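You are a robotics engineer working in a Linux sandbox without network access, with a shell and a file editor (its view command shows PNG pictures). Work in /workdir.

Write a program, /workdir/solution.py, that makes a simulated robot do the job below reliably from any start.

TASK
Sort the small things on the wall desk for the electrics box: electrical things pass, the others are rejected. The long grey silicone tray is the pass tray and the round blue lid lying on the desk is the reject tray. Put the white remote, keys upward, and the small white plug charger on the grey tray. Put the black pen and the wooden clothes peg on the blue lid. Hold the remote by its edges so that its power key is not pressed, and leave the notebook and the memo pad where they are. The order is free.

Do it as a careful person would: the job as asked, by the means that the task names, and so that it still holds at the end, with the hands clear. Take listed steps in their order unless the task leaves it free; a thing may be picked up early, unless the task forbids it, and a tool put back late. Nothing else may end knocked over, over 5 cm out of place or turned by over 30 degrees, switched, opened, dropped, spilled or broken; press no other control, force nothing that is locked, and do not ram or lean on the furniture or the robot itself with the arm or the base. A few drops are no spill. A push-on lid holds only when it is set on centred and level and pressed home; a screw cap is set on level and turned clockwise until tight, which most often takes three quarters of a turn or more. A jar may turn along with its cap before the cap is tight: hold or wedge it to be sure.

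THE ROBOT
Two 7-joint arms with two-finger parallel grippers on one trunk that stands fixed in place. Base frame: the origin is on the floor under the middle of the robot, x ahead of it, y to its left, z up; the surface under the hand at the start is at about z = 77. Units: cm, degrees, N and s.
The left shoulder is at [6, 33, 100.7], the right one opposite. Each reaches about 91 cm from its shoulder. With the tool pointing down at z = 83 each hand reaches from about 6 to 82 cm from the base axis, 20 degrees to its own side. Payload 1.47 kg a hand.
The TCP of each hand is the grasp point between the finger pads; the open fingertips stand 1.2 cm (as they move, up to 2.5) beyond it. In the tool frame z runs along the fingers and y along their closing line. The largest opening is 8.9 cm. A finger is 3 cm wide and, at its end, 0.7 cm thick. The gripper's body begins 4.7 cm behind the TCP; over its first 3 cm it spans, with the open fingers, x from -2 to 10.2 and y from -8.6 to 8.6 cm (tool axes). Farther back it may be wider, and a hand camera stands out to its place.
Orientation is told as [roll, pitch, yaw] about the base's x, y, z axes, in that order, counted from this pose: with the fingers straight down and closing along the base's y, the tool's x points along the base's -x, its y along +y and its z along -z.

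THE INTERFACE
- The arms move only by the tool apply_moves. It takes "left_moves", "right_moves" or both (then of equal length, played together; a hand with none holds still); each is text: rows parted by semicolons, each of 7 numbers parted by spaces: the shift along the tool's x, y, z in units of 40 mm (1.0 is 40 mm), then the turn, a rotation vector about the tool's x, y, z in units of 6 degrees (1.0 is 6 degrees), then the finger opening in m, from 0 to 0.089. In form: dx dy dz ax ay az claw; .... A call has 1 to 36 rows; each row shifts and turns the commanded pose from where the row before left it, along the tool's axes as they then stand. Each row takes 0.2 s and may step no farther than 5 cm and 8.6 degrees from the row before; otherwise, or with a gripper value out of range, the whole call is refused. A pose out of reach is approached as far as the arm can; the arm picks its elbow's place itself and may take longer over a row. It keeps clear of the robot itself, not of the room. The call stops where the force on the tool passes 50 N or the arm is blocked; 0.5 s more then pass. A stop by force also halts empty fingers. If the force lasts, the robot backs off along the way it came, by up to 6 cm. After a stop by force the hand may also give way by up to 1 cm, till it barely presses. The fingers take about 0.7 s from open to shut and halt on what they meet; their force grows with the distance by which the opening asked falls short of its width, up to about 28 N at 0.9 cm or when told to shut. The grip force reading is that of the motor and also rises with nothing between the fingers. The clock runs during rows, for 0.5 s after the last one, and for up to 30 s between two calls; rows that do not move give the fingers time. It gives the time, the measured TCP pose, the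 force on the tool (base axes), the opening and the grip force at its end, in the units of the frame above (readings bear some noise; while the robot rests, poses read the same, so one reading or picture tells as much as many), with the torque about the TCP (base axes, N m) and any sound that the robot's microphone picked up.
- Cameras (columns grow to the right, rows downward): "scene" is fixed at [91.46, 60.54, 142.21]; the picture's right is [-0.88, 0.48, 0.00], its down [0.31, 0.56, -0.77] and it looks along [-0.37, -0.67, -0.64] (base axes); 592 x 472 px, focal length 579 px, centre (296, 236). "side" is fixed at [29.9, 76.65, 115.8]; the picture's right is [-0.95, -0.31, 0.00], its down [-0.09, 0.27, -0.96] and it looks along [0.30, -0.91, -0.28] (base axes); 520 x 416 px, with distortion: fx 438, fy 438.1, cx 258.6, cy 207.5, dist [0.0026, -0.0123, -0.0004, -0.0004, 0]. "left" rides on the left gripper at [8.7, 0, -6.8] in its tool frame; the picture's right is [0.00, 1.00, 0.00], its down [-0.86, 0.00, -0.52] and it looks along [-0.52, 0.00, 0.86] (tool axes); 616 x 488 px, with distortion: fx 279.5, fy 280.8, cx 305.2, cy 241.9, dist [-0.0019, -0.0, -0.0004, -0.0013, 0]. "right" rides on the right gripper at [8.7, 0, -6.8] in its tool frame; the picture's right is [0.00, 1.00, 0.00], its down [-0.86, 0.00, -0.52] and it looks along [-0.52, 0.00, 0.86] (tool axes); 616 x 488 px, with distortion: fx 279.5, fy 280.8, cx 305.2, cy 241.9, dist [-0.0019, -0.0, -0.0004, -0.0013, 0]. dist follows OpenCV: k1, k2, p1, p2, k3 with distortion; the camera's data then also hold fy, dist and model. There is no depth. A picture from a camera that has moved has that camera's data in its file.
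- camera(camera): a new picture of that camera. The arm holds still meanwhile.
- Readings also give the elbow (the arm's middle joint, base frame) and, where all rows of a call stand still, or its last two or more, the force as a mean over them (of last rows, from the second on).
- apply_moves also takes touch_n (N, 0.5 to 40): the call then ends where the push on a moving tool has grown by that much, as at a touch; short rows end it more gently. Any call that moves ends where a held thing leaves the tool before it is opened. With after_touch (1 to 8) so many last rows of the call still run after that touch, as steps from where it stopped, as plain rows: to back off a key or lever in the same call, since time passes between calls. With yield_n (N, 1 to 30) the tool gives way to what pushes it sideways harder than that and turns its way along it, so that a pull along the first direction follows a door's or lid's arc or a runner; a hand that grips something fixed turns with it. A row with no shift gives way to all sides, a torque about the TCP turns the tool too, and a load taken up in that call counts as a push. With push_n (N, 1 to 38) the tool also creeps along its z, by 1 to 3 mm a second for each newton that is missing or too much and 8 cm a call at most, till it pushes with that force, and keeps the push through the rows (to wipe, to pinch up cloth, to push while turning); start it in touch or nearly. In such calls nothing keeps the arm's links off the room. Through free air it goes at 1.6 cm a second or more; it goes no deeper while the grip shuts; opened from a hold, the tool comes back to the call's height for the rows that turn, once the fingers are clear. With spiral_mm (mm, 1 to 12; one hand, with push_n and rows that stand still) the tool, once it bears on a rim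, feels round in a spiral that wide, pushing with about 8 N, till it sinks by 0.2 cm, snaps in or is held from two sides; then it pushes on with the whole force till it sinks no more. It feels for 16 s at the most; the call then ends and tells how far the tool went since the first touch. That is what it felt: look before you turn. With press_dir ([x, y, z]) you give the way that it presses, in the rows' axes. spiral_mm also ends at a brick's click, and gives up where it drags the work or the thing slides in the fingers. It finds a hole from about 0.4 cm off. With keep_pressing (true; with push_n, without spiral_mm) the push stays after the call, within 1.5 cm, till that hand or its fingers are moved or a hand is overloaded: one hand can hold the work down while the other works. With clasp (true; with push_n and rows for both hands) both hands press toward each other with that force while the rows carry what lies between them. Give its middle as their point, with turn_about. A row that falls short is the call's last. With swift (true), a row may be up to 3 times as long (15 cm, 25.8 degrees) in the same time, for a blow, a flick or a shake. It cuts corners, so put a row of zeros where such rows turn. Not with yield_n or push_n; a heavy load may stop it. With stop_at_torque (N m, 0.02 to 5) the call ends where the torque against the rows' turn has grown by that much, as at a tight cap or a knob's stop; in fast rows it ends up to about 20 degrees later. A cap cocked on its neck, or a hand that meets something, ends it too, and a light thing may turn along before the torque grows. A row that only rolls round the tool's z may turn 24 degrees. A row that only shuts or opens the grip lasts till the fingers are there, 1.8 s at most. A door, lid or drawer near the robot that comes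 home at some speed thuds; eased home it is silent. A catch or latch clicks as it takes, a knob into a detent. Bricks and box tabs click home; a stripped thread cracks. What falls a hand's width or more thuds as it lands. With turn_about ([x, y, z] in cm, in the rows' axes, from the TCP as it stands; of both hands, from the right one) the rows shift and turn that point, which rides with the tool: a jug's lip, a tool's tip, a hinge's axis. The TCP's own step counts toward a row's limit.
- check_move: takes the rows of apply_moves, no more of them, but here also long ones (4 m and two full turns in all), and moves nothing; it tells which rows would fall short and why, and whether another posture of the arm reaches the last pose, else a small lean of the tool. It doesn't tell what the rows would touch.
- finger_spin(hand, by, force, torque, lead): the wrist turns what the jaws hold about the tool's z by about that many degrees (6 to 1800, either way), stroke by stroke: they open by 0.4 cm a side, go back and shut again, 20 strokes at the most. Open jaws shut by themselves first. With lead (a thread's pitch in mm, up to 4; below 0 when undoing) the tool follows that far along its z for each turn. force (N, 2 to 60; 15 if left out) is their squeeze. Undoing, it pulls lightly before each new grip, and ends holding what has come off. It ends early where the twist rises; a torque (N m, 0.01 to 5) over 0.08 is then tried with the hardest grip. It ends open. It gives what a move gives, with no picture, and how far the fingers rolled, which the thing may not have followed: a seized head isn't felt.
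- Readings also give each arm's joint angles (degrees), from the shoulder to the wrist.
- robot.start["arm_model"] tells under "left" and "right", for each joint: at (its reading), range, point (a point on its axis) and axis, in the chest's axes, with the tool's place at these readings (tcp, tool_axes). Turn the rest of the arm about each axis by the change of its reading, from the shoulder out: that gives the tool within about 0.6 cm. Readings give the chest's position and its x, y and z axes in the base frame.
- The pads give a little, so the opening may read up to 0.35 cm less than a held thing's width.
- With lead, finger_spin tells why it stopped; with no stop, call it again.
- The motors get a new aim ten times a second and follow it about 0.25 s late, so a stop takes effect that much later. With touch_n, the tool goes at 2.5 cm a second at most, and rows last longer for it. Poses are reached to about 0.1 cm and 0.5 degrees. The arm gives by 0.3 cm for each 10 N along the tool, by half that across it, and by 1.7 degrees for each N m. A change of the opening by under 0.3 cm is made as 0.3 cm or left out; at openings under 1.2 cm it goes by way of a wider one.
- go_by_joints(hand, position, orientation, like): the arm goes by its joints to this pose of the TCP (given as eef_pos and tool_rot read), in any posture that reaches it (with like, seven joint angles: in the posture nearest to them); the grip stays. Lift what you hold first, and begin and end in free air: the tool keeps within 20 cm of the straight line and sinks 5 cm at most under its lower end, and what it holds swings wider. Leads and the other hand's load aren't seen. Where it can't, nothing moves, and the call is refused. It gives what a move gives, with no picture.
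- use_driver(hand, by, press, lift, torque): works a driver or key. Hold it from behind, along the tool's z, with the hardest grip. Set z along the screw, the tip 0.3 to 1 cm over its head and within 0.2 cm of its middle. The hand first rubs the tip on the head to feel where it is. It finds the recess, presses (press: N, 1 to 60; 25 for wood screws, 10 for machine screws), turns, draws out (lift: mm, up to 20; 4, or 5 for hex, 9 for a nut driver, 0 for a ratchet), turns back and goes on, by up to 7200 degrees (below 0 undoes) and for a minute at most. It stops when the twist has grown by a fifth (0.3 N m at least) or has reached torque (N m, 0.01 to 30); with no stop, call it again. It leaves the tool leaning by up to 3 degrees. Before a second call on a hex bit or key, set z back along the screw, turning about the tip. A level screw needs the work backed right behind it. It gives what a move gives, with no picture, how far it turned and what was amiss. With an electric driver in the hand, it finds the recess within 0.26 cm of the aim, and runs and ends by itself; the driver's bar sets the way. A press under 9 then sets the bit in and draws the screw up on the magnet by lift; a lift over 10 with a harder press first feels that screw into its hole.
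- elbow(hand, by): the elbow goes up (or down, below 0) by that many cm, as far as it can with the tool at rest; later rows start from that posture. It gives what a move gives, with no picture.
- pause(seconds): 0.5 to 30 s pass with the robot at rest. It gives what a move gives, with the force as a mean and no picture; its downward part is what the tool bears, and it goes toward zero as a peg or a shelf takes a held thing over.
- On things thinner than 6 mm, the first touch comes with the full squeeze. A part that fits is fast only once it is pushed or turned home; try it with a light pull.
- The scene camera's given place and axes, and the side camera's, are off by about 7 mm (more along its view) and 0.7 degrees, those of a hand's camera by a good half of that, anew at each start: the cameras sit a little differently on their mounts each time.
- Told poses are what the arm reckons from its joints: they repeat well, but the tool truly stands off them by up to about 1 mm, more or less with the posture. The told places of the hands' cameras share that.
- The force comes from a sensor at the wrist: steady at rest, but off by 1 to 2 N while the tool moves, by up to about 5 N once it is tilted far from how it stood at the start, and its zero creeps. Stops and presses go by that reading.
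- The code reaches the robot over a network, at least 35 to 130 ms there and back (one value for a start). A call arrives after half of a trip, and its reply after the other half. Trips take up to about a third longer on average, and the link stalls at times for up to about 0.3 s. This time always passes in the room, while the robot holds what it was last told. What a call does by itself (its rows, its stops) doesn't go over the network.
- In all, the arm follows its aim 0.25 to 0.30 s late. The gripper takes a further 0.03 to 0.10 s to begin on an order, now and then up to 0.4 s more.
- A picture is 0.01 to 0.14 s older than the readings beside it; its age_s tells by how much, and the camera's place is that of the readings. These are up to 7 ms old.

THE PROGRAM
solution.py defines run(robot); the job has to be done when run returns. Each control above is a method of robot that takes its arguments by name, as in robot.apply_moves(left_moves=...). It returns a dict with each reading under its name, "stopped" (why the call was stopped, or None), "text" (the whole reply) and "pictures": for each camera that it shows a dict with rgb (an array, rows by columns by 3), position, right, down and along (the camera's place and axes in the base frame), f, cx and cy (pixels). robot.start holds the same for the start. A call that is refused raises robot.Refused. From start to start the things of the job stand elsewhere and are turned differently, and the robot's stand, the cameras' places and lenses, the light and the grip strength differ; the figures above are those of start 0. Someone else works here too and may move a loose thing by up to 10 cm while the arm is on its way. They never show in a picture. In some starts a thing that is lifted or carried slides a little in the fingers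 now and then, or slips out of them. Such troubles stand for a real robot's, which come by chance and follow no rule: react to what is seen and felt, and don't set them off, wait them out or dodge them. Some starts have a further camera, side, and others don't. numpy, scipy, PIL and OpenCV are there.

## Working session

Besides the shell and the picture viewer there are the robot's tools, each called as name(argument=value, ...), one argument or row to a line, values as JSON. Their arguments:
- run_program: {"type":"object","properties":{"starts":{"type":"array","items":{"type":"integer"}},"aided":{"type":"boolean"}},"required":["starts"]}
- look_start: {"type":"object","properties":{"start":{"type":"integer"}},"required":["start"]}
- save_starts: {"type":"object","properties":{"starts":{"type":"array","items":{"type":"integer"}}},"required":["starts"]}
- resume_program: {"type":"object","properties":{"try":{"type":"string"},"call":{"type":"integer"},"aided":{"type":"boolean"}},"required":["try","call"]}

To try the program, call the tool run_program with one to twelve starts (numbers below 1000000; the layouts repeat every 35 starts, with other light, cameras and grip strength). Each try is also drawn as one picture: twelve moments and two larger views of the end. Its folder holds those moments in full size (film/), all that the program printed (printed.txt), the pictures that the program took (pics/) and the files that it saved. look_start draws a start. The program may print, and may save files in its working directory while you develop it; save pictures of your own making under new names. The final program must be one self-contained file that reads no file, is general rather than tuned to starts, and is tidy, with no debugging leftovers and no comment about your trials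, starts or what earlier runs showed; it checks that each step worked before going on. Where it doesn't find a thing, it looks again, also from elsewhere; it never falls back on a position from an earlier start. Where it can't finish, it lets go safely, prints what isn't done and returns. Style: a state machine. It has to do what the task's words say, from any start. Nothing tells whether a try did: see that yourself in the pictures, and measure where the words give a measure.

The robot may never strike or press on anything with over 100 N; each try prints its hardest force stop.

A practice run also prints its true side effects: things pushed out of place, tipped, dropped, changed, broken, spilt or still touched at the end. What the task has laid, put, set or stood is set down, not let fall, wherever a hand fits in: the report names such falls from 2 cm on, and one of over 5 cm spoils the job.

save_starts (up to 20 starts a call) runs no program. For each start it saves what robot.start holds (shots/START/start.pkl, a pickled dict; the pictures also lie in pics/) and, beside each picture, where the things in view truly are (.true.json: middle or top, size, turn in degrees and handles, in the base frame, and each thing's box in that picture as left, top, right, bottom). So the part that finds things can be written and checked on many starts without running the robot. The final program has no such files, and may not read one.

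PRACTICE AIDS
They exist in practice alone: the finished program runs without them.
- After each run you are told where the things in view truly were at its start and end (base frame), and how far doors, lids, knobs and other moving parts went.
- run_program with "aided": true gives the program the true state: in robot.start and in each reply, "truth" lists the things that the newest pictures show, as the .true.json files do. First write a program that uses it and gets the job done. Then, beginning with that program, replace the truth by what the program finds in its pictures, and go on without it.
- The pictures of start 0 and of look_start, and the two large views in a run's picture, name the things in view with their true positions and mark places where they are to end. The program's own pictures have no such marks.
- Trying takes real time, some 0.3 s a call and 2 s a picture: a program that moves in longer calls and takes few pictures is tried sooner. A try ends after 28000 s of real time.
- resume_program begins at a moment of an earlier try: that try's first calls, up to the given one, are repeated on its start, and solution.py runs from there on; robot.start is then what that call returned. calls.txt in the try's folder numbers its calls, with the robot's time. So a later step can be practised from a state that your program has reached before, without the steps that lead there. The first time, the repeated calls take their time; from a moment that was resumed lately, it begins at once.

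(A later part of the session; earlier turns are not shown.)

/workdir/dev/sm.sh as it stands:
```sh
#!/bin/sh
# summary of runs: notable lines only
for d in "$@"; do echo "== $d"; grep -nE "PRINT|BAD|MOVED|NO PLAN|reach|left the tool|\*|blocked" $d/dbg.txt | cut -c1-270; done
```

run_program(
  starts=[116,120,121,122,123,124],
  aided=true,
)

```text
start 116: the program ran to its end; ended at 187 s after 86 calls; force stops 0; side effects: none; picture: runs/028_start116/film.png
truly, at the start (base frame, cm): air conditioner remote middle [55.4, 18.4, 79.1], turned -45.0 degrees; silicone iron rest middle [40.1, -4.0, 77.6], turned -141.0 degrees; pen middle [62.8, 18.1, 78.7], turned -55.0 degrees; blue tub lid middle [68.7, -2.7, 77.5], turned -45.0 degrees; clothes peg middle [61.2, -11.2, 77.5], turned -83.0 degrees; plug charger middle [85.7, 44.8, 78.2], turned 2.0 degrees; power key middle [55.1, 18.0, 80.2], slid to -0.0 (shut 0.0, open 0.2); notebook middle [59.1, 14.7, 77.6], turned -51.0 degrees; memo pad middle [55.4, 6.4, 78.6], turned -69.0 degrees; peg jaw middle [62.0, -11.6, 77.5], turned to -0.0 degrees (shut 0.0, open 15.0); right desk drawer middle [55.6, 10.0, 68.0], slid to 0.0 (shut 0.0, open 28.0)
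truly, at the end (base frame, cm): air conditioner remote middle [38.4, -1.9, 78.5], turned -142.0 degrees; silicone iron rest middle [40.1, -4.0, 77.6], turned -141.0 degrees; pen middle [68.7, -3.0, 78.4], turned -90.0 degrees; blue tub lid middle [68.8, -3.0, 77.5], turned -45.0 degrees; clothes peg middle [68.7, 0.7, 78.4], turned 180.0 degrees; plug charger middle [45.1, -11.8, 78.8], turned -141.0 degrees; power key middle [38.1, -1.5, 79.6], slid to -0.0 (shut 0.0, open 0.2); memo pad middle [55.4, 6.4, 78.6], turned -69.0 degrees; notebook middle [59.1, 14.7, 77.6], turned -51.0 degrees; peg jaw middle [68.2, 0.0, 78.4], turned to -0.0 degrees (shut 0.0, open 15.0); right desk drawer middle [55.6, 10.0, 68.0], slid to 0.0 (shut 0.0, open 28.0)
truly, parts that move: power key slides from 0 (shut) to 2 (open) mm: -0 at the start, -0 to -0 on the way, -0 at the end; peg jaw turns from 0 (shut) to 15 (open) degrees: -0 at the start, -0 to -0 on the way, -0 at the end; right desk drawer slides from 0 (shut) to 280 (open) mm: 0 at the start, 0 to 0 on the way, 0 at the end; left desk drawer slides from 0 (shut) to 280 (open) mm: 0 at the start, 0 to 0 on the way, 0 at the end
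Trouble in GRASP: the remote is not where it was

start 120: the program ran to its end; ended at 178 s after 76 calls; force stops 0; side effects: none; picture: runs/028_start120/film.png
truly, at the start (base frame, cm): air conditioner remote middle [68.8, 10.5, 79.1], turned -45.0 degrees; silicone iron rest middle [55.6, -10.9, 77.6], turned 45.0 degrees; pen middle [76.2, 10.3, 78.7], turned -55.0 degrees; blue tub lid middle [82.1, -10.5, 77.5], turned -45.0 degrees; clothes peg middle [76.9, -21.2, 77.5], turned 101.0 degrees; plug charger middle [87.7, 37.5, 78.2], turned 53.0 degrees; power key middle [68.4, 10.2, 80.2], slid to -0.0 (shut 0.0, open 0.2); notebook middle [72.5, 6.9, 77.6], turned -51.0 degrees; memo pad middle [68.8, -1.5, 78.6], turned -69.0 degrees
truly, at the end (base frame, cm): air conditioner remote middle [53.9, -8.5, 78.5], turned -136.0 degrees; silicone iron rest middle [55.6, -10.9, 77.6], turned 45.0 degrees; pen middle [81.5, -10.5, 78.4], turned -50.0 degrees; blue tub lid middle [82.1, -10.5, 77.5], turned -45.0 degrees; clothes peg middle [79.7, -7.8, 78.4], turned -141.0 degrees; plug charger middle [63.2, -16.8, 78.8], turned 35.0 degrees; power key middle [53.5, -8.2, 79.6], slid to -0.0 (shut 0.0, open 0.2); memo pad middle [68.8, -1.5, 78.6], turned -69.0 degrees; notebook middle [72.5, 6.9, 77.6], turned -51.0 degrees; peg jaw middle [79.8, -8.7, 78.4], turned to -0.0 degrees (shut 0.0, open 15.0); right desk drawer middle [69.8, 2.9, 68.0], slid to 0.0 (shut 0.0, open 28.0)
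truly, parts that move: power key slides from 0 (shut) to 2 (open) mm: -0 at the start, -0 to -0 on the way, -0 at the end; right desk drawer slides from 0 (shut) to 280 (open) mm: 0 at the start, 0 to 0 on the way, 0 at the end; peg jaw turns from 0 (shut) to 15 (open) degrees: -0 at the start, -0 to -0 on the way, -0 at the end; left desk drawer slides from 0 (shut) to 280 (open) mm: 0 at the start, 0 to 0 on the way, 0 at the end

start 121: the program ran to its end; ended at 199 s after 87 calls; force stops 0; side effects: none; picture: runs/028_start121/film.png
truly, at the start (base frame, cm): air conditioner remote middle [64.8, 6.6, 79.1], turned -45.0 degrees; silicone iron rest middle [51.6, -14.8, 77.6], turned 45.0 degrees; pen middle [72.2, 6.3, 78.7], turned -55.0 degrees; blue tub lid middle [78.1, -14.5, 77.5], turned -45.0 degrees; clothes peg middle [68.8, -28.3, 77.5], turned -48.0 degrees; plug charger middle [87.5, 26.1, 78.2], turned 114.0 degrees; memo pad middle [64.8, -5.4, 78.6], turned -69.0 degrees; peg jaw middle [69.7, -28.1, 77.5], turned to -0.0 degrees (shut 0.0, open 15.0); power key middle [64.5, 6.2, 80.2], slid to -0.0 (shut 0.0, open 0.2); notebook middle [68.5, 2.9, 77.6], turned -51.0 degrees; right desk drawer middle [69.8, 2.9, 68.0], slid to 0.0 (shut 0.0, open 28.0)
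truly, at the end (base frame, cm): air conditioner remote middle [49.7, -12.8, 78.5], turned -136.0 degrees; silicone iron rest middle [51.6, -14.8, 77.6], turned 45.0 degrees; pen middle [77.7, -14.7, 78.4], turned -60.0 degrees; blue tub lid middle [78.2, -14.5, 77.5], turned -45.0 degrees; clothes peg middle [76.6, -11.8, 78.4], turned 29.0 degrees; plug charger middle [58.5, -21.9, 78.8], turned 134.0 degrees; power key middle [49.3, -12.4, 79.6], slid to -0.0 (shut 0.0, open 0.2); memo pad middle [64.8, -5.4, 78.6], turned -69.0 degrees; notebook middle [68.5, 2.9, 77.6], turned -51.0 degrees; peg jaw middle [76.7, -10.9, 78.4], turned to -0.0 degrees (shut 0.0, open 15.0); right desk drawer middle [69.8, 2.9, 68.0], slid to 0.0 (shut 0.0, open 28.0)
truly, parts that move: peg jaw turns from 0 (shut) to 15 (open) degrees: -0 at the start, -0 to -0 on the way, -0 at the end; power key slides from 0 (shut) to 2 (open) mm: -0 at the start, -0 to -0 on the way, -0 at the end; right desk drawer slides from 0 (shut) to 280 (open) mm: 0 at the start, 0 to 0 on the way, 0 at the end; left desk drawer slides from 0 (shut) to 280 (open) mm: 0 at the start, 0 to 0 on the way, 0 at the end

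start 122: the program ran to its end; ended at 217 s after 102 calls; force stops 0; side effects: none; picture: runs/028_start122/film.png
truly, at the start (base frame, cm): air conditioner remote middle [57.9, 13.8, 79.1], turned -45.0 degrees; silicone iron rest middle [44.7, -7.6, 77.6], turned 45.0 degrees; pen middle [65.3, 13.5, 78.7], turned -55.0 degrees; blue tub lid middle [71.2, -7.3, 77.5], turned -45.0 degrees; clothes peg middle [68.4, -19.9, 77.5], turned -31.0 degrees; plug charger middle [85.8, 23.9, 78.2], turned 142.0 degrees; memo pad middle [57.9, 1.8, 78.6], turned -69.0 degrees; power key middle [57.6, 13.5, 80.2], slid to -0.0 (shut 0.0, open 0.2); peg jaw middle [69.2, -19.5, 77.5], turned to -0.0 degrees (shut 0.0, open 15.0); notebook middle [61.6, 10.1, 77.6], turned -51.0 degrees; right desk drawer middle [62.7, 10.0, 68.0], slid to 0.0 (shut 0.0, open 28.0)
truly, at the end (base frame, cm): air conditioner remote middle [43.1, -5.5, 78.5], turned -134.0 degrees; silicone iron rest middle [44.7, -7.6, 77.6], turned 45.0 degrees; pen middle [70.6, -7.7, 78.4], turned -61.0 degrees; blue tub lid middle [71.3, -7.2, 77.5], turned -45.0 degrees; clothes peg middle [69.6, -4.7, 78.4], turned 29.0 degrees; plug charger middle [52.0, -13.0, 78.8], turned 44.0 degrees; power key middle [42.8, -5.2, 79.6], slid to -0.0 (shut 0.0, open 0.2); memo pad middle [59.5, 2.5, 78.6], turned -63.0 degrees; notebook middle [61.6, 10.1, 77.6], turned -51.0 degrees; peg jaw middle [69.7, -3.9, 78.4], turned to -0.0 degrees (shut 0.0, open 15.0); right desk drawer middle [62.7, 10.0, 68.0], slid to 0.0 (shut 0.0, open 28.0)
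truly, parts that move: power key slides from 0 (shut) to 2 (open) mm: -0 at the start, -0 to -0 on the way, -0 at the end; peg jaw turns from 0 (shut) to 15 (open) degrees: -0 at the start, -0 to -0 on the way, -0 at the end; right desk drawer slides from 0 (shut) to 280 (open) mm: 0 at the start, 0 to 0 on the way, 0 at the end; left desk drawer slides from 0 (shut) to 280 (open) mm: 0 at the start, 0 to 0 on the way, 0 at the end
Trouble in CARRY: the right hand was stopped in row 10 (right hand): the held thing left the tool
Trouble in CARRY: the left hand was stopped in row 23 (left hand): the held thing left the tool

start 123: the program ran to its end; ended at 177 s after 77 calls; force stops 0; side effects: none; picture: runs/028_start123/film.png
truly, at the start (base frame, cm): air conditioner remote middle [57.1, 18.6, 79.1], turned -45.0 degrees; silicone iron rest middle [43.8, -2.8, 77.6], turned 45.0 degrees; pen middle [64.4, 18.3, 78.7], turned -55.0 degrees; blue tub lid middle [70.4, -2.4, 77.5], turned -45.0 degrees; clothes peg middle [64.0, -22.2, 77.5], turned -74.0 degrees; plug charger middle [82.3, 41.2, 78.2], turned -19.0 degrees; memo pad middle [57.1, 6.6, 78.6], turned -69.0 degrees; peg jaw middle [64.8, -22.5, 77.5], turned to -0.0 degrees (shut 0.0, open 15.0); power key middle [56.7, 18.3, 80.2], slid to -0.0 (shut 0.0, open 0.2); notebook middle [60.7, 14.9, 77.6], turned -51.0 degrees; right desk drawer middle [62.7, 10.0, 68.0], slid to 0.0 (shut 0.0, open 28.0)
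truly, at the end (base frame, cm): air conditioner remote middle [41.9, -0.6, 78.5], turned -134.0 degrees; silicone iron rest middle [43.8, -2.8, 77.6], turned 45.0 degrees; pen middle [70.1, -2.2, 78.4], turned -120.0 degrees; blue tub lid middle [70.3, -2.5, 77.5], turned -45.0 degrees; clothes peg middle [68.7, -5.8, 78.4], turned -30.0 degrees; plug charger middle [51.3, -8.2, 78.8], turned 45.0 degrees; power key middle [41.5, -0.2, 79.6], slid to -0.0 (shut 0.0, open 0.2); memo pad middle [57.1, 6.6, 78.6], turned -69.0 degrees; notebook middle [60.7, 14.9, 77.6], turned -51.0 degrees; peg jaw middle [69.5, -5.4, 78.4], turned to -0.0 degrees (shut 0.0, open 15.0); right desk drawer middle [62.7, 10.0, 68.0], slid to 0.0 (shut 0.0, open 28.0)
truly, parts that move: peg jaw turns from 0 (shut) to 15 (open) degrees: -0 at the start, -0 to -0 on the way, -0 at the end; power key slides from 0 (shut) to 2 (open) mm: -0 at the start, -0 to -0 on the way, -0 at the end; right desk drawer slides from 0 (shut) to 280 (open) mm: 0 at the start, 0 to 0 on the way, 0 at the end; left desk drawer slides from 0 (shut) to 280 (open) mm: 0 at the start, 0 to 0 on the way, 0 at the end

start 124: the program ran to its end; ended at 173 s after 77 calls; force stops 0; side effects: none; picture: runs/028_start124/film.png
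truly, at the start (base frame, cm): air conditioner remote middle [58.5, 10.1, 79.1], turned -45.0 degrees; silicone iron rest middle [45.3, -11.4, 77.6], turned 45.0 degrees; pen middle [65.9, 9.8, 78.7], turned -55.0 degrees; blue tub lid middle [71.8, -11.0, 77.5], turned -45.0 degrees; clothes peg middle [63.3, -20.2, 77.5], turned 47.0 degrees; plug charger middle [75.6, 21.3, 78.2], turned -84.0 degrees; peg jaw middle [63.1, -19.4, 77.5], turned to -0.0 degrees (shut 0.0, open 15.0); power key middle [58.2, 9.7, 80.2], slid to -0.0 (shut 0.0, open 0.2); memo pad middle [58.5, -2.0, 78.6], turned -69.0 degrees; notebook middle [62.2, 6.4, 77.6], turned -51.0 degrees; right desk drawer middle [59.2, 6.5, 68.0], slid to 0.0 (shut 0.0, open 28.0)
truly, at the end (base frame, cm): air conditioner remote middle [43.2, -9.0, 78.5], turned -136.0 degrees; silicone iron rest middle [45.3, -11.4, 77.6], turned 45.0 degrees; pen middle [71.3, -11.2, 78.4], turned -81.0 degrees; blue tub lid middle [71.8, -11.0, 77.5], turned -45.0 degrees; clothes peg middle [71.4, -8.0, 78.4], turned 10.0 degrees; plug charger middle [50.7, -18.5, 78.8], turned -135.0 degrees; power key middle [42.8, -8.6, 79.6], slid to -0.0 (shut 0.0, open 0.2); memo pad middle [58.5, -2.0, 78.6], turned -69.0 degrees; notebook middle [62.2, 6.4, 77.6], turned -51.0 degrees; peg jaw middle [71.7, -7.2, 78.4], turned to -0.0 degrees (shut 0.0, open 15.0); right desk drawer middle [59.2, 6.5, 68.0], slid to 0.0 (shut 0.0, open 28.0)
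truly, parts that move: peg jaw turns from 0 (shut) to 15 (open) degrees: -0 at the start, -0 to -0 on the way, -0 at the end; power key slides from 0 (shut) to 2 (open) mm: -0 at the start, -0 to -0 on the way, -0 at the end; right desk drawer slides from 0 (shut) to 280 (open) mm: 0 at the start, 0 to 0 on the way, 0 at the end
Trouble in GRASP: the charger is not where it was
```

```bash
cd /workdir; cat build.sh; awk 'length>100' src/*.py; wc -l src/*.py; sh dev/sm.sh runs/028_start122; ls runs | tail -20
```

```text
#!/bin/sh
cd /workdir/src
S="a_model.py b_vision.py c_plan.py d_hand.py e_job.py"
if [ "$1" = final ]; then cat $S > ../solution.py
elif [ "$1" = drops ]; then cat $S ../dev/spy.py ../dev/drops.py > ../solution.py
elif [ "$1" = resume ]; then (cat $S ../dev/spy.py ../dev/resume.py; echo "RESUMED='$2'") > ../solution.py
else cat $S ../dev/spy.py > ../solution.py; fi
cd /tmp && python -c "
import runpy;runpy.run_path('/workdir/solution.py')" && echo built
  338 src/a_model.py
  392 src/b_vision.py
  349 src/c_plan.py
  122 src/d_hand.py
  384 src/e_job.py
 1585 total
== runs/028_start122
25:   . 17 44.9 right 18 [69.05, 2.04, 83.37] [-5.1, 15.2, -149.0] F [-0.5, -0.8, -0.8] gap 0.0 q [13, 50, 22, 74, -14, 45, 3] e [30, -25, 116] STOP stopped in row 10 (right hand): the held thing left the tool; the commanded pose is now th
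26:PRINT Trouble in CARRY: the right hand was stopped in row 10 (right hand): the held thing left the tool
34:  look 23 right lid(-0.2 0.3 0) notebook=(0.1 -0.0 -0) memo(0.1 0.1 1) remote=(0.2 0.0 0) pen MOVED(3.7)(-0.0 0.4 -1) | sought | cpu 0.7
96:   . 63 140.1 left 26 [44.02, -3.77, 83.71] [-0.1, -0.1, 141.4] F [-0.2, -0.1, 0.1] gap 3.84 q [68, 22, -25, 113, 13, 48, -3] e [14, 19, 126] STOP stopped in row 23 (left hand): the held thing left the tool; the commanded pose is now the
97:PRINT Trouble in CARRY: the left hand was stopped in row 23 (left hand): the held thing left the tool
102:  look 67 left remote MOVED(3.4)(0.2 0.2 -1 tilt7) | sought | cpu 0.4
155:  look 100 left lid(0.3 0.1 0) notebook=(0.1 -0.0 -0) memo MOVED(2.2)(0.3 -0.7 -1) pen(-0.3 0.1 -0) peg(0.1 -0.4 1) | sought charger remote tray | cpu 0.5
026_start86
026_start87
026_start88
026_start89
027_start110
027_start111
027_start112
027_start113
027_start114
027_start115
027_start116
027_start117
027_start118
027_start119
028_start116
028_start120
028_start121
028_start122
028_start123
028_start124
```

```bash
cd /workdir; cat src/e_job.py
```

```text
# ---------------------------------------------------------------- the state machine

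MOST_TRIES = 10               # approaches to one thing
MOST_TROUBLES = 20
MOST_BUMPS = 2
MOST_CHECKS = 3
MOST_STROKES = 4              # of the rake, before it is put back
SURVEY_ROUNDS = 3
LOST = 40.0                   # the error of a thing that may be anywhere
TRAVEL_Z = DESK_Z + 10.0
STATIONS = ((-4, 25), (30, 24), (12, 30), (-20, 20), (52, 24))    # left of the lid, from the wall


class State(Enum):
    ORIENT = auto()           # find the lid and the wall
    SURVEY = auto()           # look for the things whose place isn't known
    CHOOSE = auto()           # plan the next thing's grasp and spot
    APPROACH = auto()         # hover over it and look again
    GRASP = auto()
    HAUL = auto()             # slide a far thing within reach
    RAKE = auto()             # sweep a still farther one closer
    CARRY = auto()
    PLACE = auto()
    RECOVER = auto()          # let go safely and draw back
    CHECK = auto()            # see that everything lies where it should
    REPORT = auto()
    END = auto()


def displaced(thing, other):
    """How far a thing's ends lie from those of another sighting of it."""
    turn = np.radians(abs(wrap(thing.yaw - other.yaw, 180)))
    return np.linalg.norm(thing.xy - other.xy) + turn * min(thing.shape.length / 2, 2.0)


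def apart(pose, other):
    """Whether a hand's camera has a new view from a pose, after the other."""
    return np.linalg.norm(pose[:3] - other[:3]) > 12 or abs(wrap(pose[3] - other[3])) > 50


class Job:
    """Each state is a method of the same name that tells the next state."""

    def __init__(self, robot):
        self.robot = robot
        self.room = Room()
        self.sight = Sight(self.room)
        self.hands = {name: Hand(robot, name) for name in HANDS}
        self.hand = self.hands["left"]
        self.sought = set(SHAPES) - {"lid"}
        self.placed = set()
        self.task = self.transfer = self.spot = self.sequel = None
        self.failed = []
        self.tries = Counter()
        self.troubles = self.outlooks = self.checks = 0

    def run(self):
        state = State.ORIENT
        while state is not State.END:
            try:
                state = getattr(self, state.name.lower())()
            except (Trouble, self.robot.Refused) as trouble:
                print(f"Trouble in {state.name}: {trouble}")
                self.troubles += 1
                state = State.RECOVER if self.troubles <= MOST_TROUBLES + 2 else State.REPORT

    # ------------------------------------------------------------ states

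    def orient(self):
        start = self.robot.start
        fixed = [View(picture) for name, picture in start["pictures"].items() if name not in HANDS]
        views = [(hand.name, hand.view(start)) for hand in self.hands.values()]
        turns = list(itertools.product(self.hands.values(), (0, -35, 35)))
        while not self.sight.orient([view for _, view in views] + fixed):
            if not turns:
                return State.REPORT
            hand, turn = turns.pop(0)
            outward = 5 * np.sign(hand.arm.shoulder[1])
            pose = readiness(hand.arm) + [-3, outward, 3, turn, 55, 0]
            hand.follow(trace(hand.pose, [pose, pose], 3.0))
            views.append((hand.name, hand.view()))
        for camera, view in views:
            self.sight.take_bearings(camera, view)
        return State.SURVEY

    def survey(self):
        visited = []
        for _ in range(SURVEY_ROUNDS):
            for xy, distance in self.targets():
                if not self.sought and self.outlooks >= 2:
                    return State.CHOOSE
                if self.go_to_lookout(xy, distance, visited):
                    self.outlooks += 1
                    self.look()
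            self.sought -= {"memo", "notebook"}
            for name in self.sought & set(self.room.things):
                self.room.things[name] = replace(self.room.things[name], error=LOST)
        return State.CHOOSE

    def choose(self):
        self.placed = {name for name in self.placed if self.lies_right(name)}
        for name in GOALS:
            if name not in self.placed and self.tries[name] < MOST_TRIES and self.plan(name):
                return State.APPROACH
        return State.CHECK

    def approach(self):
        grasp, name = self.transfer, self.transfer.thing.name
        self.tries[self.task] += 1
        self.take_hand(grasp.arm.name)
        self.reach_out(backed(grasp.pose, HOVER), grasp.opening)
        self.sought.add(name)
        if name not in self.look():
            self.failed.append(grasp)
            return State.SURVEY
        if (self.plan(self.task) and self.transfer.arm is grasp.arm
                and self.hand.is_at(backed(self.transfer.pose, HOVER), 2.5, 16)):
            return State.GRASP
        return State.CHOOSE

    def grasp(self):
        grasp, hand, name = self.transfer, self.hand, self.transfer.thing.name
        above = (grasp.thing.top + 0.7 - grasp.footing) / -tool_axes(grasp.pose)[2, 2]
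        hand.opening = grasp.opening
        hand.go([backed(grasp.pose, HOVER), backed(grasp.pose, min(above, HOVER))], 1.5)
        # A thing in the hand's shadow may never show from so near; then touch alone must tell.
        if len(self.failures(grasp.thing)) < 2 and not self.still_there(grasp.thing):
            raise Trouble(f"the {name} is not where it was")
        start = shifted(grasp.pose, 0.7 * UP)
        touched = hand.feel(start, grasp.tip_height(start) - DESK_Z + 1.3, 2.5)
        waist = (grasp.footing + grasp.thing.top) / 2
        if not touched or grasp.tip_height(hand.pose) > waist + 0.25:
            raise Trouble(f"the fingers did not come down beside the {name}")
        level = hand.pose[2] + grasp.tip_height(grasp.pose) - grasp.footing - grasp.sink + 0.03
        hand.follow(np.array([[*grasp.pose[:2], level, *grasp.pose[3:]]]))
        hand.set_fingers(grasp.grip.shut, gripping=True)
        if hand.holds and self.sequel is State.HAUL:
            return State.HAUL
        width = grasp.grip.width(grasp.thing.shape)
        if not hand.holds or not 0.55 * width < hand.gap < width + 0.7:
            raise Trouble(f"the fingers did not close on the {name}")
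        return self.sequel

    def haul(self):
        way = self.spot[:2] - self.transfer.thing.xy
        self.hand.go([shifted(self.hand.pose, [*way, 0.1])], 0.7)
        self.let_go(2.5)
        self.look()
        return State.SURVEY

    def rake(self):
        grasp, hand, room, name = self.transfer, self.hand, self.room, self.task
        for _ in range(MOST_STROKES):
            thing = room.things[name]
            spot, way, cost = best_stroke(room, grasp, thing)
            if name in self.sought or np.isinf(cost) or grasps(room, hand.arm, thing, GRIPS[name]):
                break
            self.bring_over(spot)
            if displaced(room.things[name], thing) < 0.9:
                room.things[name] = replace(thing, xy=thing.xy + 0.9 * way[:2], error=3.0)
                self.sought.add(name)
                hand.feel(shifted(grasp.moved_to(spot), 0.2 * UP), 0.2, 4.0)
                hand.go([shifted(hand.pose, 0.1 * UP), shifted(hand.pose, way + 0.1 * UP),
                         shifted(grasp.over(spot), 0.7 * way)], 0.7)
                self.look()
        return State.CARRY

    def carry(self):
        grasp, hand = self.transfer, self.hand
        for _ in range(3):
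            self.bring_over(self.spot)
            spots, costs = tray_spots(self.room, grasp.thing)
            change = np.abs(wrap(spots[:, 3] - self.spot[3])) / 20
            self.spot, _ = best_spot(self.room, grasp, spots, costs + change)
            if self.spot is None:
                raise Trouble(f"there is no room for the {grasp.thing.name}")
            if hand.is_at(grasp.over(self.spot), 2.0, 12):
                return State.PLACE
        raise Trouble(f"the {GOALS[grasp.thing.name]} does not stay in its place")

    def place(self):
        grasp, hand, name = self.transfer, self.hand, self.transfer.thing.name
        pose = grasp.moved_to(self.spot)
        hand.go([shifted(pose, (hand.pose[2] - pose[2]) * UP)], 1.0)
        touched = hand.feel(shifted(pose, 1.2 * UP), 3.4, 4.0)
        self.make_sure_of_hold()
        if not touched:
            raise Trouble(f"nothing bears the {name}")
        self.placed.add(name)
        self.let_go(1.0)
        self.look()
        return State.SURVEY

    def recover(self):
        grasp, hand = self.transfer, self.hand
        if grasp:
            self.failed.append(grasp)
            self.sought.add(grasp.thing.name)
        if hand.holds:
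            hand.set_fingers(hand.opening, gripping=True)
        if hand.holds:
            hand.feel(hand.pose, grasp.thing_at(hand.pose, 0).z - DESK_Z + 1.5, 4.0)
            self.room.fallen.add(grasp.thing.name)
            self.let_go(1.5)
        elif hand.gripping:
            hand.follow(between(hand.pose, shifted(hand.pose, 2 * UP), 1.0))
            self.room.fallen.add(grasp.thing.name)
            self.let_go(2.5)
        else:
            self.draw_back()
        self.transfer = None
        bumps = sum(hand.bumps for hand in self.hands.values())
        if self.troubles > MOST_TROUBLES or bumps >= MOST_BUMPS or not self.room.wall:
            return State.REPORT
        self.look()
        return State.SURVEY

    def check(self):
        self.checks += 1
        self.sought |= set(GOALS) | set(GOALS.values())
        self.survey()
        self.placed = {name for name in self.placed if self.lies_right(name)}
        if self.placed == set(GOALS) or self.checks >= MOST_CHECKS:
            return State.REPORT
        return State.CHOOSE

    def report(self):
        for name, tray in GOALS.items():
            if name in self.sought:
                print(f"Not done: the {name} could not be found.")
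            elif not self.lies_right(name):
                print(f"Not done: the {name} is not on the {tray}.")
        return State.END

    # ------------------------------------------------------------ steps

    def look(self, names=SHAPES):
        """Updates the room from the working hand's camera, and tells what it shows."""
        view = self.hand.view()
        if self.hand.holds:
            load = self.transfer.thing_at(self.hand.pose, 0.0)
            view.hide(corners(load))
            names = [name for name in names if name != load.name]
        seen = self.sight.study(self.hand.name, view, names, self.sought)
        self.sought -= seen
        return seen

    def bring_over(self, spot):
        """Lifts the held thing, carries it over a spot and looks."""
        hand, pose = self.hand, self.transfer.over(spot)
        if hand.pose[2] < pose[2] - 0.5:
            hand.go([shifted(hand.pose, (pose[2] - hand.pose[2]) * UP)], 1.0)
        self.make_sure_of_hold()
        self.travel(pose, hand.opening, pose[2])
        self.make_sure_of_hold()
        self.look()

    def let_go(self, error):
        """Opens the fingers and draws back; the thing is then sought where they left it."""
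        grasp, hand = self.transfer, self.hand
        thing = grasp.thing_at(hand.pose, error)
        support = float(self.room.support(thing.name, thing.xy))
        self.room.things[thing.name] = replace(thing, z=support)
        self.sought.add(thing.name)
        self.transfer = None
        hand.set_fingers(grasp.opening, gripping=False, rise=grasp.sink + 0.05)
        self.draw_back()

    def draw_back(self):
        pose = self.hand.pose
        back = min(HOVER, (TRAVEL_Z - pose[2]) / -tool_axes(pose)[2, 2])
        if back > 0.5:
            self.hand.follow(trace(pose, [backed(pose, back)] * 2, 1.5))

    def targets(self):
        """Points of the desk to look at, and from how far: first where sought things were."""
        for name in SHAPES:
            if name in self.sought and name in self.room.things:
                yield self.room.things[name].xy, 34.0 if name in SUPPORTS else 26.0
        wall, lid = self.room.wall, self.room.things["lid"]
        for left, depth in STATIONS:
            yield lid.xy + turned(np.array([wall.distance(lid.xy) - depth, left]), wall.yaw), 36.0

    def lies_right(self, name):
        if not {name, GOALS[name]} <= set(self.room.things):
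            return False
        tray = self.room.things[GOALS[name]]
        return tray.distance(self.room.things[name].footprint()).max() + tray.shape.rim < 0.8

    def still_there(self, thing):
        seen = self.look([thing.name])
        return bool(seen) and displaced(self.room.things[thing.name], thing) < 0.9

    def failures(self, thing):
        """The grasps that have failed on a thing where it now lies."""
        return [grasp for grasp in self.failed
                if grasp.thing.name == thing.name and displaced(grasp.thing, thing) < 2.0]

    def make_sure_of_hold(self):
        if not self.hand.holds:
            raise Trouble(f"the {self.transfer.thing.name} slipped out")

    def plan(self, name):
        """Plans the next grasp for a thing's sake, and its spot.  Tells whether there is one."""
        self.task, self.transfer, self.spot = name, None, None
        if not {name, GOALS[name]} & self.sought:
            for self.sequel, candidates, spots in self.means(self.room.things[name]):
                self.transfer, self.spot = best_transfer(self.room, candidates, *spots)
                if self.transfer:
                    return True
        return False

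    def means(self, thing):
        """Ways to move a thing, the most direct first: each a state, grasps and spots."""
        room, hands = self.room, self.hands.values()
        yield State.CARRY, self.options(hands, thing, GRIPS[thing.name]), tray_spots(room, thing)
        if thing.name in HAULS:
            for hand in hands:
                yield (State.HAUL, self.options([hand], thing, HAULS[thing.name]),
                       desk_spots(room, thing, hand.arm))
            if RAKE not in self.sought:
                rakes = [replace(grasp, cost=grasp.cost + best_stroke(room, grasp, thing)[2])
                         for grasp in self.options(hands, room.things[RAKE], RAKE_GRIPS)]
                yield State.RAKE, rakes, tray_spots(room, room.things[RAKE])

    def options(self, hands, thing, grips):
        """The hands' grasps; those at hand are cheaper, and those like a failed one dearer."""
        failed = self.failures(thing)
        for hand in hands:
            here = hand.pose
            for grasp in grasps(self.room, hand.arm, thing, grips):
                away = np.any(np.abs(here - grasp.pose) > [2 * HOVER] * 3 + [13] * 3)
                doubt = sum(grasp.likeness(other) for other in failed)
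                yield replace(grasp, cost=grasp.cost + 1.5 * away + 3 * doubt)

    def reach_out(self, pose, opening):
        """Takes the empty hand to a pose, and sees that its arm arrives in a good posture."""
        hand = self.hand
        if not hand.wound:
            self.travel(pose, opening)
        if hand.wound:
            # A wrist turns back with little swing when the hand points along the forearm.
            tilt = np.array([*-6 * heading(self.room.wall.yaw), 0, 0, 40, 0]) * hand.flipped
            self.travel(readiness(hand.arm) + tilt, WIDE_OPEN)
            hand.unwind()
            self.travel(pose, opening)

    def travel(self, pose, opening, floor=TRAVEL_Z):
        hand = self.hand
        grasp = self.transfer if hand.holds else None
        stops = route(self.room, hand.arm, hand.pose, pose, max(opening, hand.gap), floor, grasp)
        if stops is None:
            raise Trouble(f"there is no free way for the {hand.name} hand")
        hand.opening = opening
        hand.go(stops, 1.5 if grasp else 3.0)

    def take_hand(self, name):
        """Makes a hand the working one, with the other out of its way."""
        for hand in self.hands.values():
            pose = parking(self.room, hand.arm)
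            if hand.name != name and not hand.is_at(pose, 6.0, 20):
                self.hand = hand
                self.travel(pose, WIDE_OPEN)
        self.hand = self.hands[name]

    def go_to_lookout(self, xy, distance, visited):
        """Takes a camera to a new place from which it sees a point.  Tells whether it has."""
        options = [(cost + 3.0 * (hand is not self.hand), hand, pose)
                   for hand in self.hands.values()
                   for pose, cost in lookouts(self.room, hand.arm, xy, distance)
                   if all(apart(pose, other) for other in visited)]
        for _, hand, pose in sorted(options, key=lambda option: option[0])[:4]:
            if route(self.room, hand.arm, hand.pose, pose, WIDE_OPEN, TRAVEL_Z):
                visited.append(pose)
                self.take_hand(hand.name)
                self.reach_out(pose, WIDE_OPEN)
                return True
        return False


def run(robot):
    Job(robot).run()
```

```bash
cd /workdir; sed -n 90,160p runs/028_start122/dbg.txt | cut -c1-230; ls runs/028_start122
```

```text
  look 58 left remote(0.4 0.0 0) | sought | cpu 0.2
   . 59 130.6 left 36 [58.24, 14.12, 80.09] [-0.1, -0.2, -134.6] F [0.0, 0.1, 0.8] gap 6.84 q [56, 36, -41, 106, 31, 50, 45] e [20, 18, 122] STOP stopped in row 24 (left hand): the force on the tool changed by as much as was asked
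   . 60 131.4 left 1 [58.16, 14.02, 80.61] [0.4, 0.4, -134.6] F [0.1, 0.1, 0.3] gap 6.84 q [57, 35, -41, 107, 30, 49, 46] e [20, 18, 122] 
   . 61 133.3 left 4 [58.16, 14.02, 80.61] [0.4, 0.4, -134.6] F [0.1, 0.0, 0.4] gap 4.8 q [57, 35, -41, 107, 30, 49, 46] e [20, 18, 122] 
CARRY
   . 62 135.0 left 5 [58.17, 14.06, 83.67] [0.4, 0.4, -134.6] F [0.0, -0.1, -0.6] gap 4.8 q [58, 32, -43, 106, 27, 52, 47] e [19, 19, 123] 
   . 63 140.1 left 26 [44.02, -3.77, 83.71] [-0.1, -0.1, 141.4] F [-0.2, -0.1, 0.1] gap 3.84 q [68, 22, -25, 113, 13, 48, -3] e [14, 19, 126] STOP stopped in row 23 (left hand): the held thing left the tool; the commanded pose is 
PRINT Trouble in CARRY: the left hand was stopped in row 23 (left hand): the held thing left the tool
RECOVER
   . 64 141.1 left 2 [44.04, -3.76, 85.7] [0.0, 0.0, 141.5] F [0.0, 0.1, 0.2] gap 3.84 q [68, 20, -26, 112, 11, 50, -2] e [14, 20, 126] 
   . 65 142.7 left 4 [44.05, -3.77, 85.71] [0.0, 0.0, 141.5] F [0.0, 0.1, 0.3] gap 6.84 q [68, 20, -26, 112, 11, 50, -2] e [14, 20, 126] 
   . 66 143.8 left 2 [44.07, -3.78, 87.12] [0.0, 0.0, 141.5] F [0.1, -0.2, 0.2] gap 6.84 q [68, 19, -26, 111, 10, 52, -2] e [13, 21, 127] 
  look 67 left remote MOVED(3.4)(0.2 0.2 -1 tilt7) | sought | cpu 0.4
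SURVEY
CHOOSE
  plan remote CARRY left [46.4, -1.5, 80.4, -33.8, -20.0, 0.0] open 6.8 w 4.8 foot 77.6 cost 3.9 spot [42.9, -5.1, 77.6, 314.6] cpu 0.5
APPROACH
   . 68 146.8 left 7 [48.04, -2.68, 85.89] [0.1, -20.3, 146.1] F [-0.4, -0.3, 0.7] gap 6.84 q [56, 41, -24, 78, 16, 85, -3] e [21, 15, 120] 
  look 69 left remote(-0.4 0.2 0 tilt7) | sought | cpu 0.4
  plan remote CARRY left [46.2, -0.9, 80.4, -30.8, -20.0, 0.0] open 6.8 w 4.8 foot 77.6 cost 1.0 spot [42.9, -5.1, 77.6, 314.6] cpu 0.5
GRASP
   . 70 149.5 left 5 [47.06, -1.34, 82.99] [0.0, -19.8, 149.0] F [-0.1, 0.2, 1.2] gap 6.84 q [56, 39, -24, 86, 16, 78, -2] e [20, 16, 120] 
  look 71 left remote(-0.3 0.2 -1 tilt6) | sought | cpu 0.2
   . 72 155.3 left 36 [46.36, -0.92, 79.84] [0.1, -19.9, 149.5] F [-0.4, -0.2, 1.3] gap 6.84 q [58, 40, -24, 90, 18, 74, -3] e [20, 15, 120] STOP stopped in row 25 (left hand): the force on the tool changed by as much as was asked
   . 73 156.2 left 1 [46.17, -0.9, 80.32] [-0.3, -20.1, 149.0] F [-0.1, 0.4, 0.6] gap 6.84 q [58, 40, -25, 90, 18, 74, -3] e [20, 15, 120] 
   . 74 158.0 left 4 [46.25, -0.92, 80.42] [-0.3, -20.1, 149.1] F [0.0, 0.2, 3.3] gap 5.0 q [58, 40, -25, 89, 18, 75, -3] e [20, 15, 120] 
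CARRY
   . 75 159.7 left 5 [46.22, -0.95, 84.03] [-0.2, -20.1, 148.9] F [-0.5, -0.1, -0.3] gap 5.0 q [58, 37, -25, 88, 16, 79, -2] e [19, 16, 121] 
   . 76 161.8 left 7 [43.11, -5.41, 84.06] [-0.1, -20.1, 135.0] F [0.0, 0.1, -0.3] gap 5.0 q [62, 38, -21, 85, 12, 79, -7] e [18, 15, 121] 
  look 77 left  | sought | cpu 0.2
PLACE
   . 78 163.2 left 2 [43.01, -5.35, 84.02] [-0.1, -20.1, 134.5] F [0.0, 0.4, -0.1] gap 5.0 q [62, 38, -21, 86, 12, 79, -7] e [18, 15, 121] 
   . 79 169.2 left 36 [43.17, -5.42, 80.23] [-0.1, -20.1, 134.5] F [-0.3, 0.1, 0.9] gap 4.96 q [61, 41, -20, 87, 13, 75, -8] e [19, 14, 120] STOP stopped in row 27 (left hand): the force on the tool changed by as much as was asked
   . 80 170.8 left 4 [43.17, -5.42, 80.23] [-0.1, -20.1, 134.5] F [-0.7, 0.1, 0.6] gap 6.76 q [61, 41, -20, 87, 13, 75, -8] e [19, 14, 120] 
   . 81 172.5 left 5 [44.64, -6.79, 85.91] [-0.1, -20.1, 134.5] F [-0.2, -0.1, 1.1] gap 6.76 q [59, 41, -20, 77, 12, 84, -7] e [19, 14, 120] 
  look 82 left remote(-0.5 0.1 179) | sought | cpu 0.3
SURVEY
CHOOSE
  plan charger CARRY left [86.2, 23.8, 79.9, -37.7, 35.0, 0.0] open 4.7 w 3.6 foot 77.0 cost 4.6 spot [51.3, -13.7, 77.6, 404.6] cpu 0.5
APPROACH
   . 83 178.1 left 20 [83.36, 26.02, 84.69] [0.5, 35.4, 142.7] F [-0.1, 0.0, 0.0] gap 4.68 q [7, 53, -8, 68, 46, 37, -66] e [32, 31, 114] 
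  look 84 left charger(-0.2 0.0 0) | sought | cpu 0.2
  plan charger CARRY left [86.2, 23.6, 79.9, -37.7, 35.0, 0.0] open 4.7 w 3.6 foot 77.0 cost 3.1 spot [51.3, -13.7, 77.6, 404.6] cpu 0.4
GRASP
   . 85 180.3 left 4 [84.49, 24.86, 83.06] [-0.2, 35.0, 142.3] F [0.5, -0.4, -0.2] gap 4.68 q [8, 58, -9, 63, 45, 37, -64] e [33, 30, 112] 
  look 86 left charger(-0.3 0.0 0) | sought | cpu 0.1
   . 87 185.7 left 35 [86.12, 23.58, 79.7] [-0.1, 34.9, 142.3] F [0.3, 0.0, 0.5] gap 4.68 q [8, 66, -8, 53, 44, 38, -61] e [35, 30, 108] STOP stopped in row 23 (left hand): the force on the tool changed by as much as was asked; th
   . 88 186.6 left 1 [86.12, 23.59, 79.91] [-0.2, 34.9, 142.3] F [0.3, 0.0, -0.3] gap 4.68 q [8, 66, -8, 53, 44, 38, -61] e [35, 30, 108] 
   . 89 188.2 left 4 [86.14, 23.56, 79.94] [0.3, 34.9, 142.1] F [0.3, 0.1, 0.1] gap 3.6 q [7, 66, -8, 52, 44, 38, -61] e [35, 30, 108] 
CARRY
   . 90 190.1 left 6 [86.11, 23.59, 84.71] [0.3, 34.8, 142.1] F [0.1, -0.1, -0.6] gap 3.6 q [8, 62, -9, 53, 42, 42, -59] e [34, 30, 110] 
   . 91 197.9 left 36 [51.84, -13.38, 84.73] [-0.4, 34.9, 44.9] F [0.4, 0.1, 0.0] gap 3.6 q [25, 49, 15, 71, 25, 69, -110] e [29, 21, 116] 
   . 92 198.7 left 1 [51.74, -13.26, 84.68] [0.3, 35.0, 44.6] F [0.0, 0.0, 0.3] gap 3.6 q [25, 50, 15, 70, 24, 70, -110] e [29, 21, 116] 
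  look 93 left  | sought | cpu 0.2
PLACE
   . 94 200.1 left 2 [51.66, -13.38, 84.67] [0.3, 35.0, 44.6] F [-0.1, -0.3, 0.3] gap 3.6 q [25, 50, 15, 70, 24, 70, -110] e [29, 21, 116] 
   . 95 205.4 left 36 [51.72, -13.19, 80.86] [-0.3, 34.9, 44.7] F [0.1, -0.6, 0.8] gap 3.6 q [26, 52, 13, 72, 26, 66, -113] e [29, 20, 115] STOP stopped in row 23 (left hand): the force on the tool changed by as much as was asked;
   . 96 207.0 left 4 [51.72, -13.19, 80.86] [-0.3, 34.9, 44.7] F [0.1, -0.5, 0.1] gap 4.68 q [26, 52, 13, 72, 26, 66, -113] e [29, 20, 115] 
   . 97 208.7 left 5 [54.12, -10.74, 85.83] [-0.3, 34.9, 44.7] F [-0.5, 0.1, 0.3] gap 4.68 q [23, 50, 13, 67, 25, 74, -112] e [29, 22, 116] 
  look 98 left remote(0.2 0.0 -1) charger(-0.1 0.1 0) | sought | cpu 0.2
SURVEY
CHOOSE
CHECK
SURVEY
   . 99 213.3 left 18 [68.14, -5.22, 101.53] [0.1, 19.9, 149.8] F [0.1, -0.3, 0.0] gap 8.88 q [42, 40, -17, 61, 12, 61, -4] e [24, 19, 120] 
  look 100 left lid(0.3 0.1 0) notebook=(0.1 -0.0 -0) memo MOVED(2.2)(0.3 -0.7 -1) pen(-0.3 0.1 -0) peg(0.1 -0.4 1) | sought charger remote tray | cpu 0.5
   . 101 216.9 left 12 [42.24, -4.69, 101.5] [0.0, 20.1, 135.4] F [0.2, -0.1, -0.4] gap 8.88 q [60, -5, -14, 122, -3, 44, 4] e [8, 32, 130] 
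  look 102 left lid=(0.3 0.1 0) tray(-0.0 -0.0 1) notebook=(0.1 -0.0 -0) memo(-0.1 -0.7 1) remote(0.3 0.1 -1) charger(-0.0 -0.0 0) pen=(-0.3 0.1 -0) peg=(0.1 -0.4 1) | sought | cpu 0.3
REPORT
calls.txt
dbg.txt
film
film.png
log.pkl
pics
printed.txt
solution.py
```

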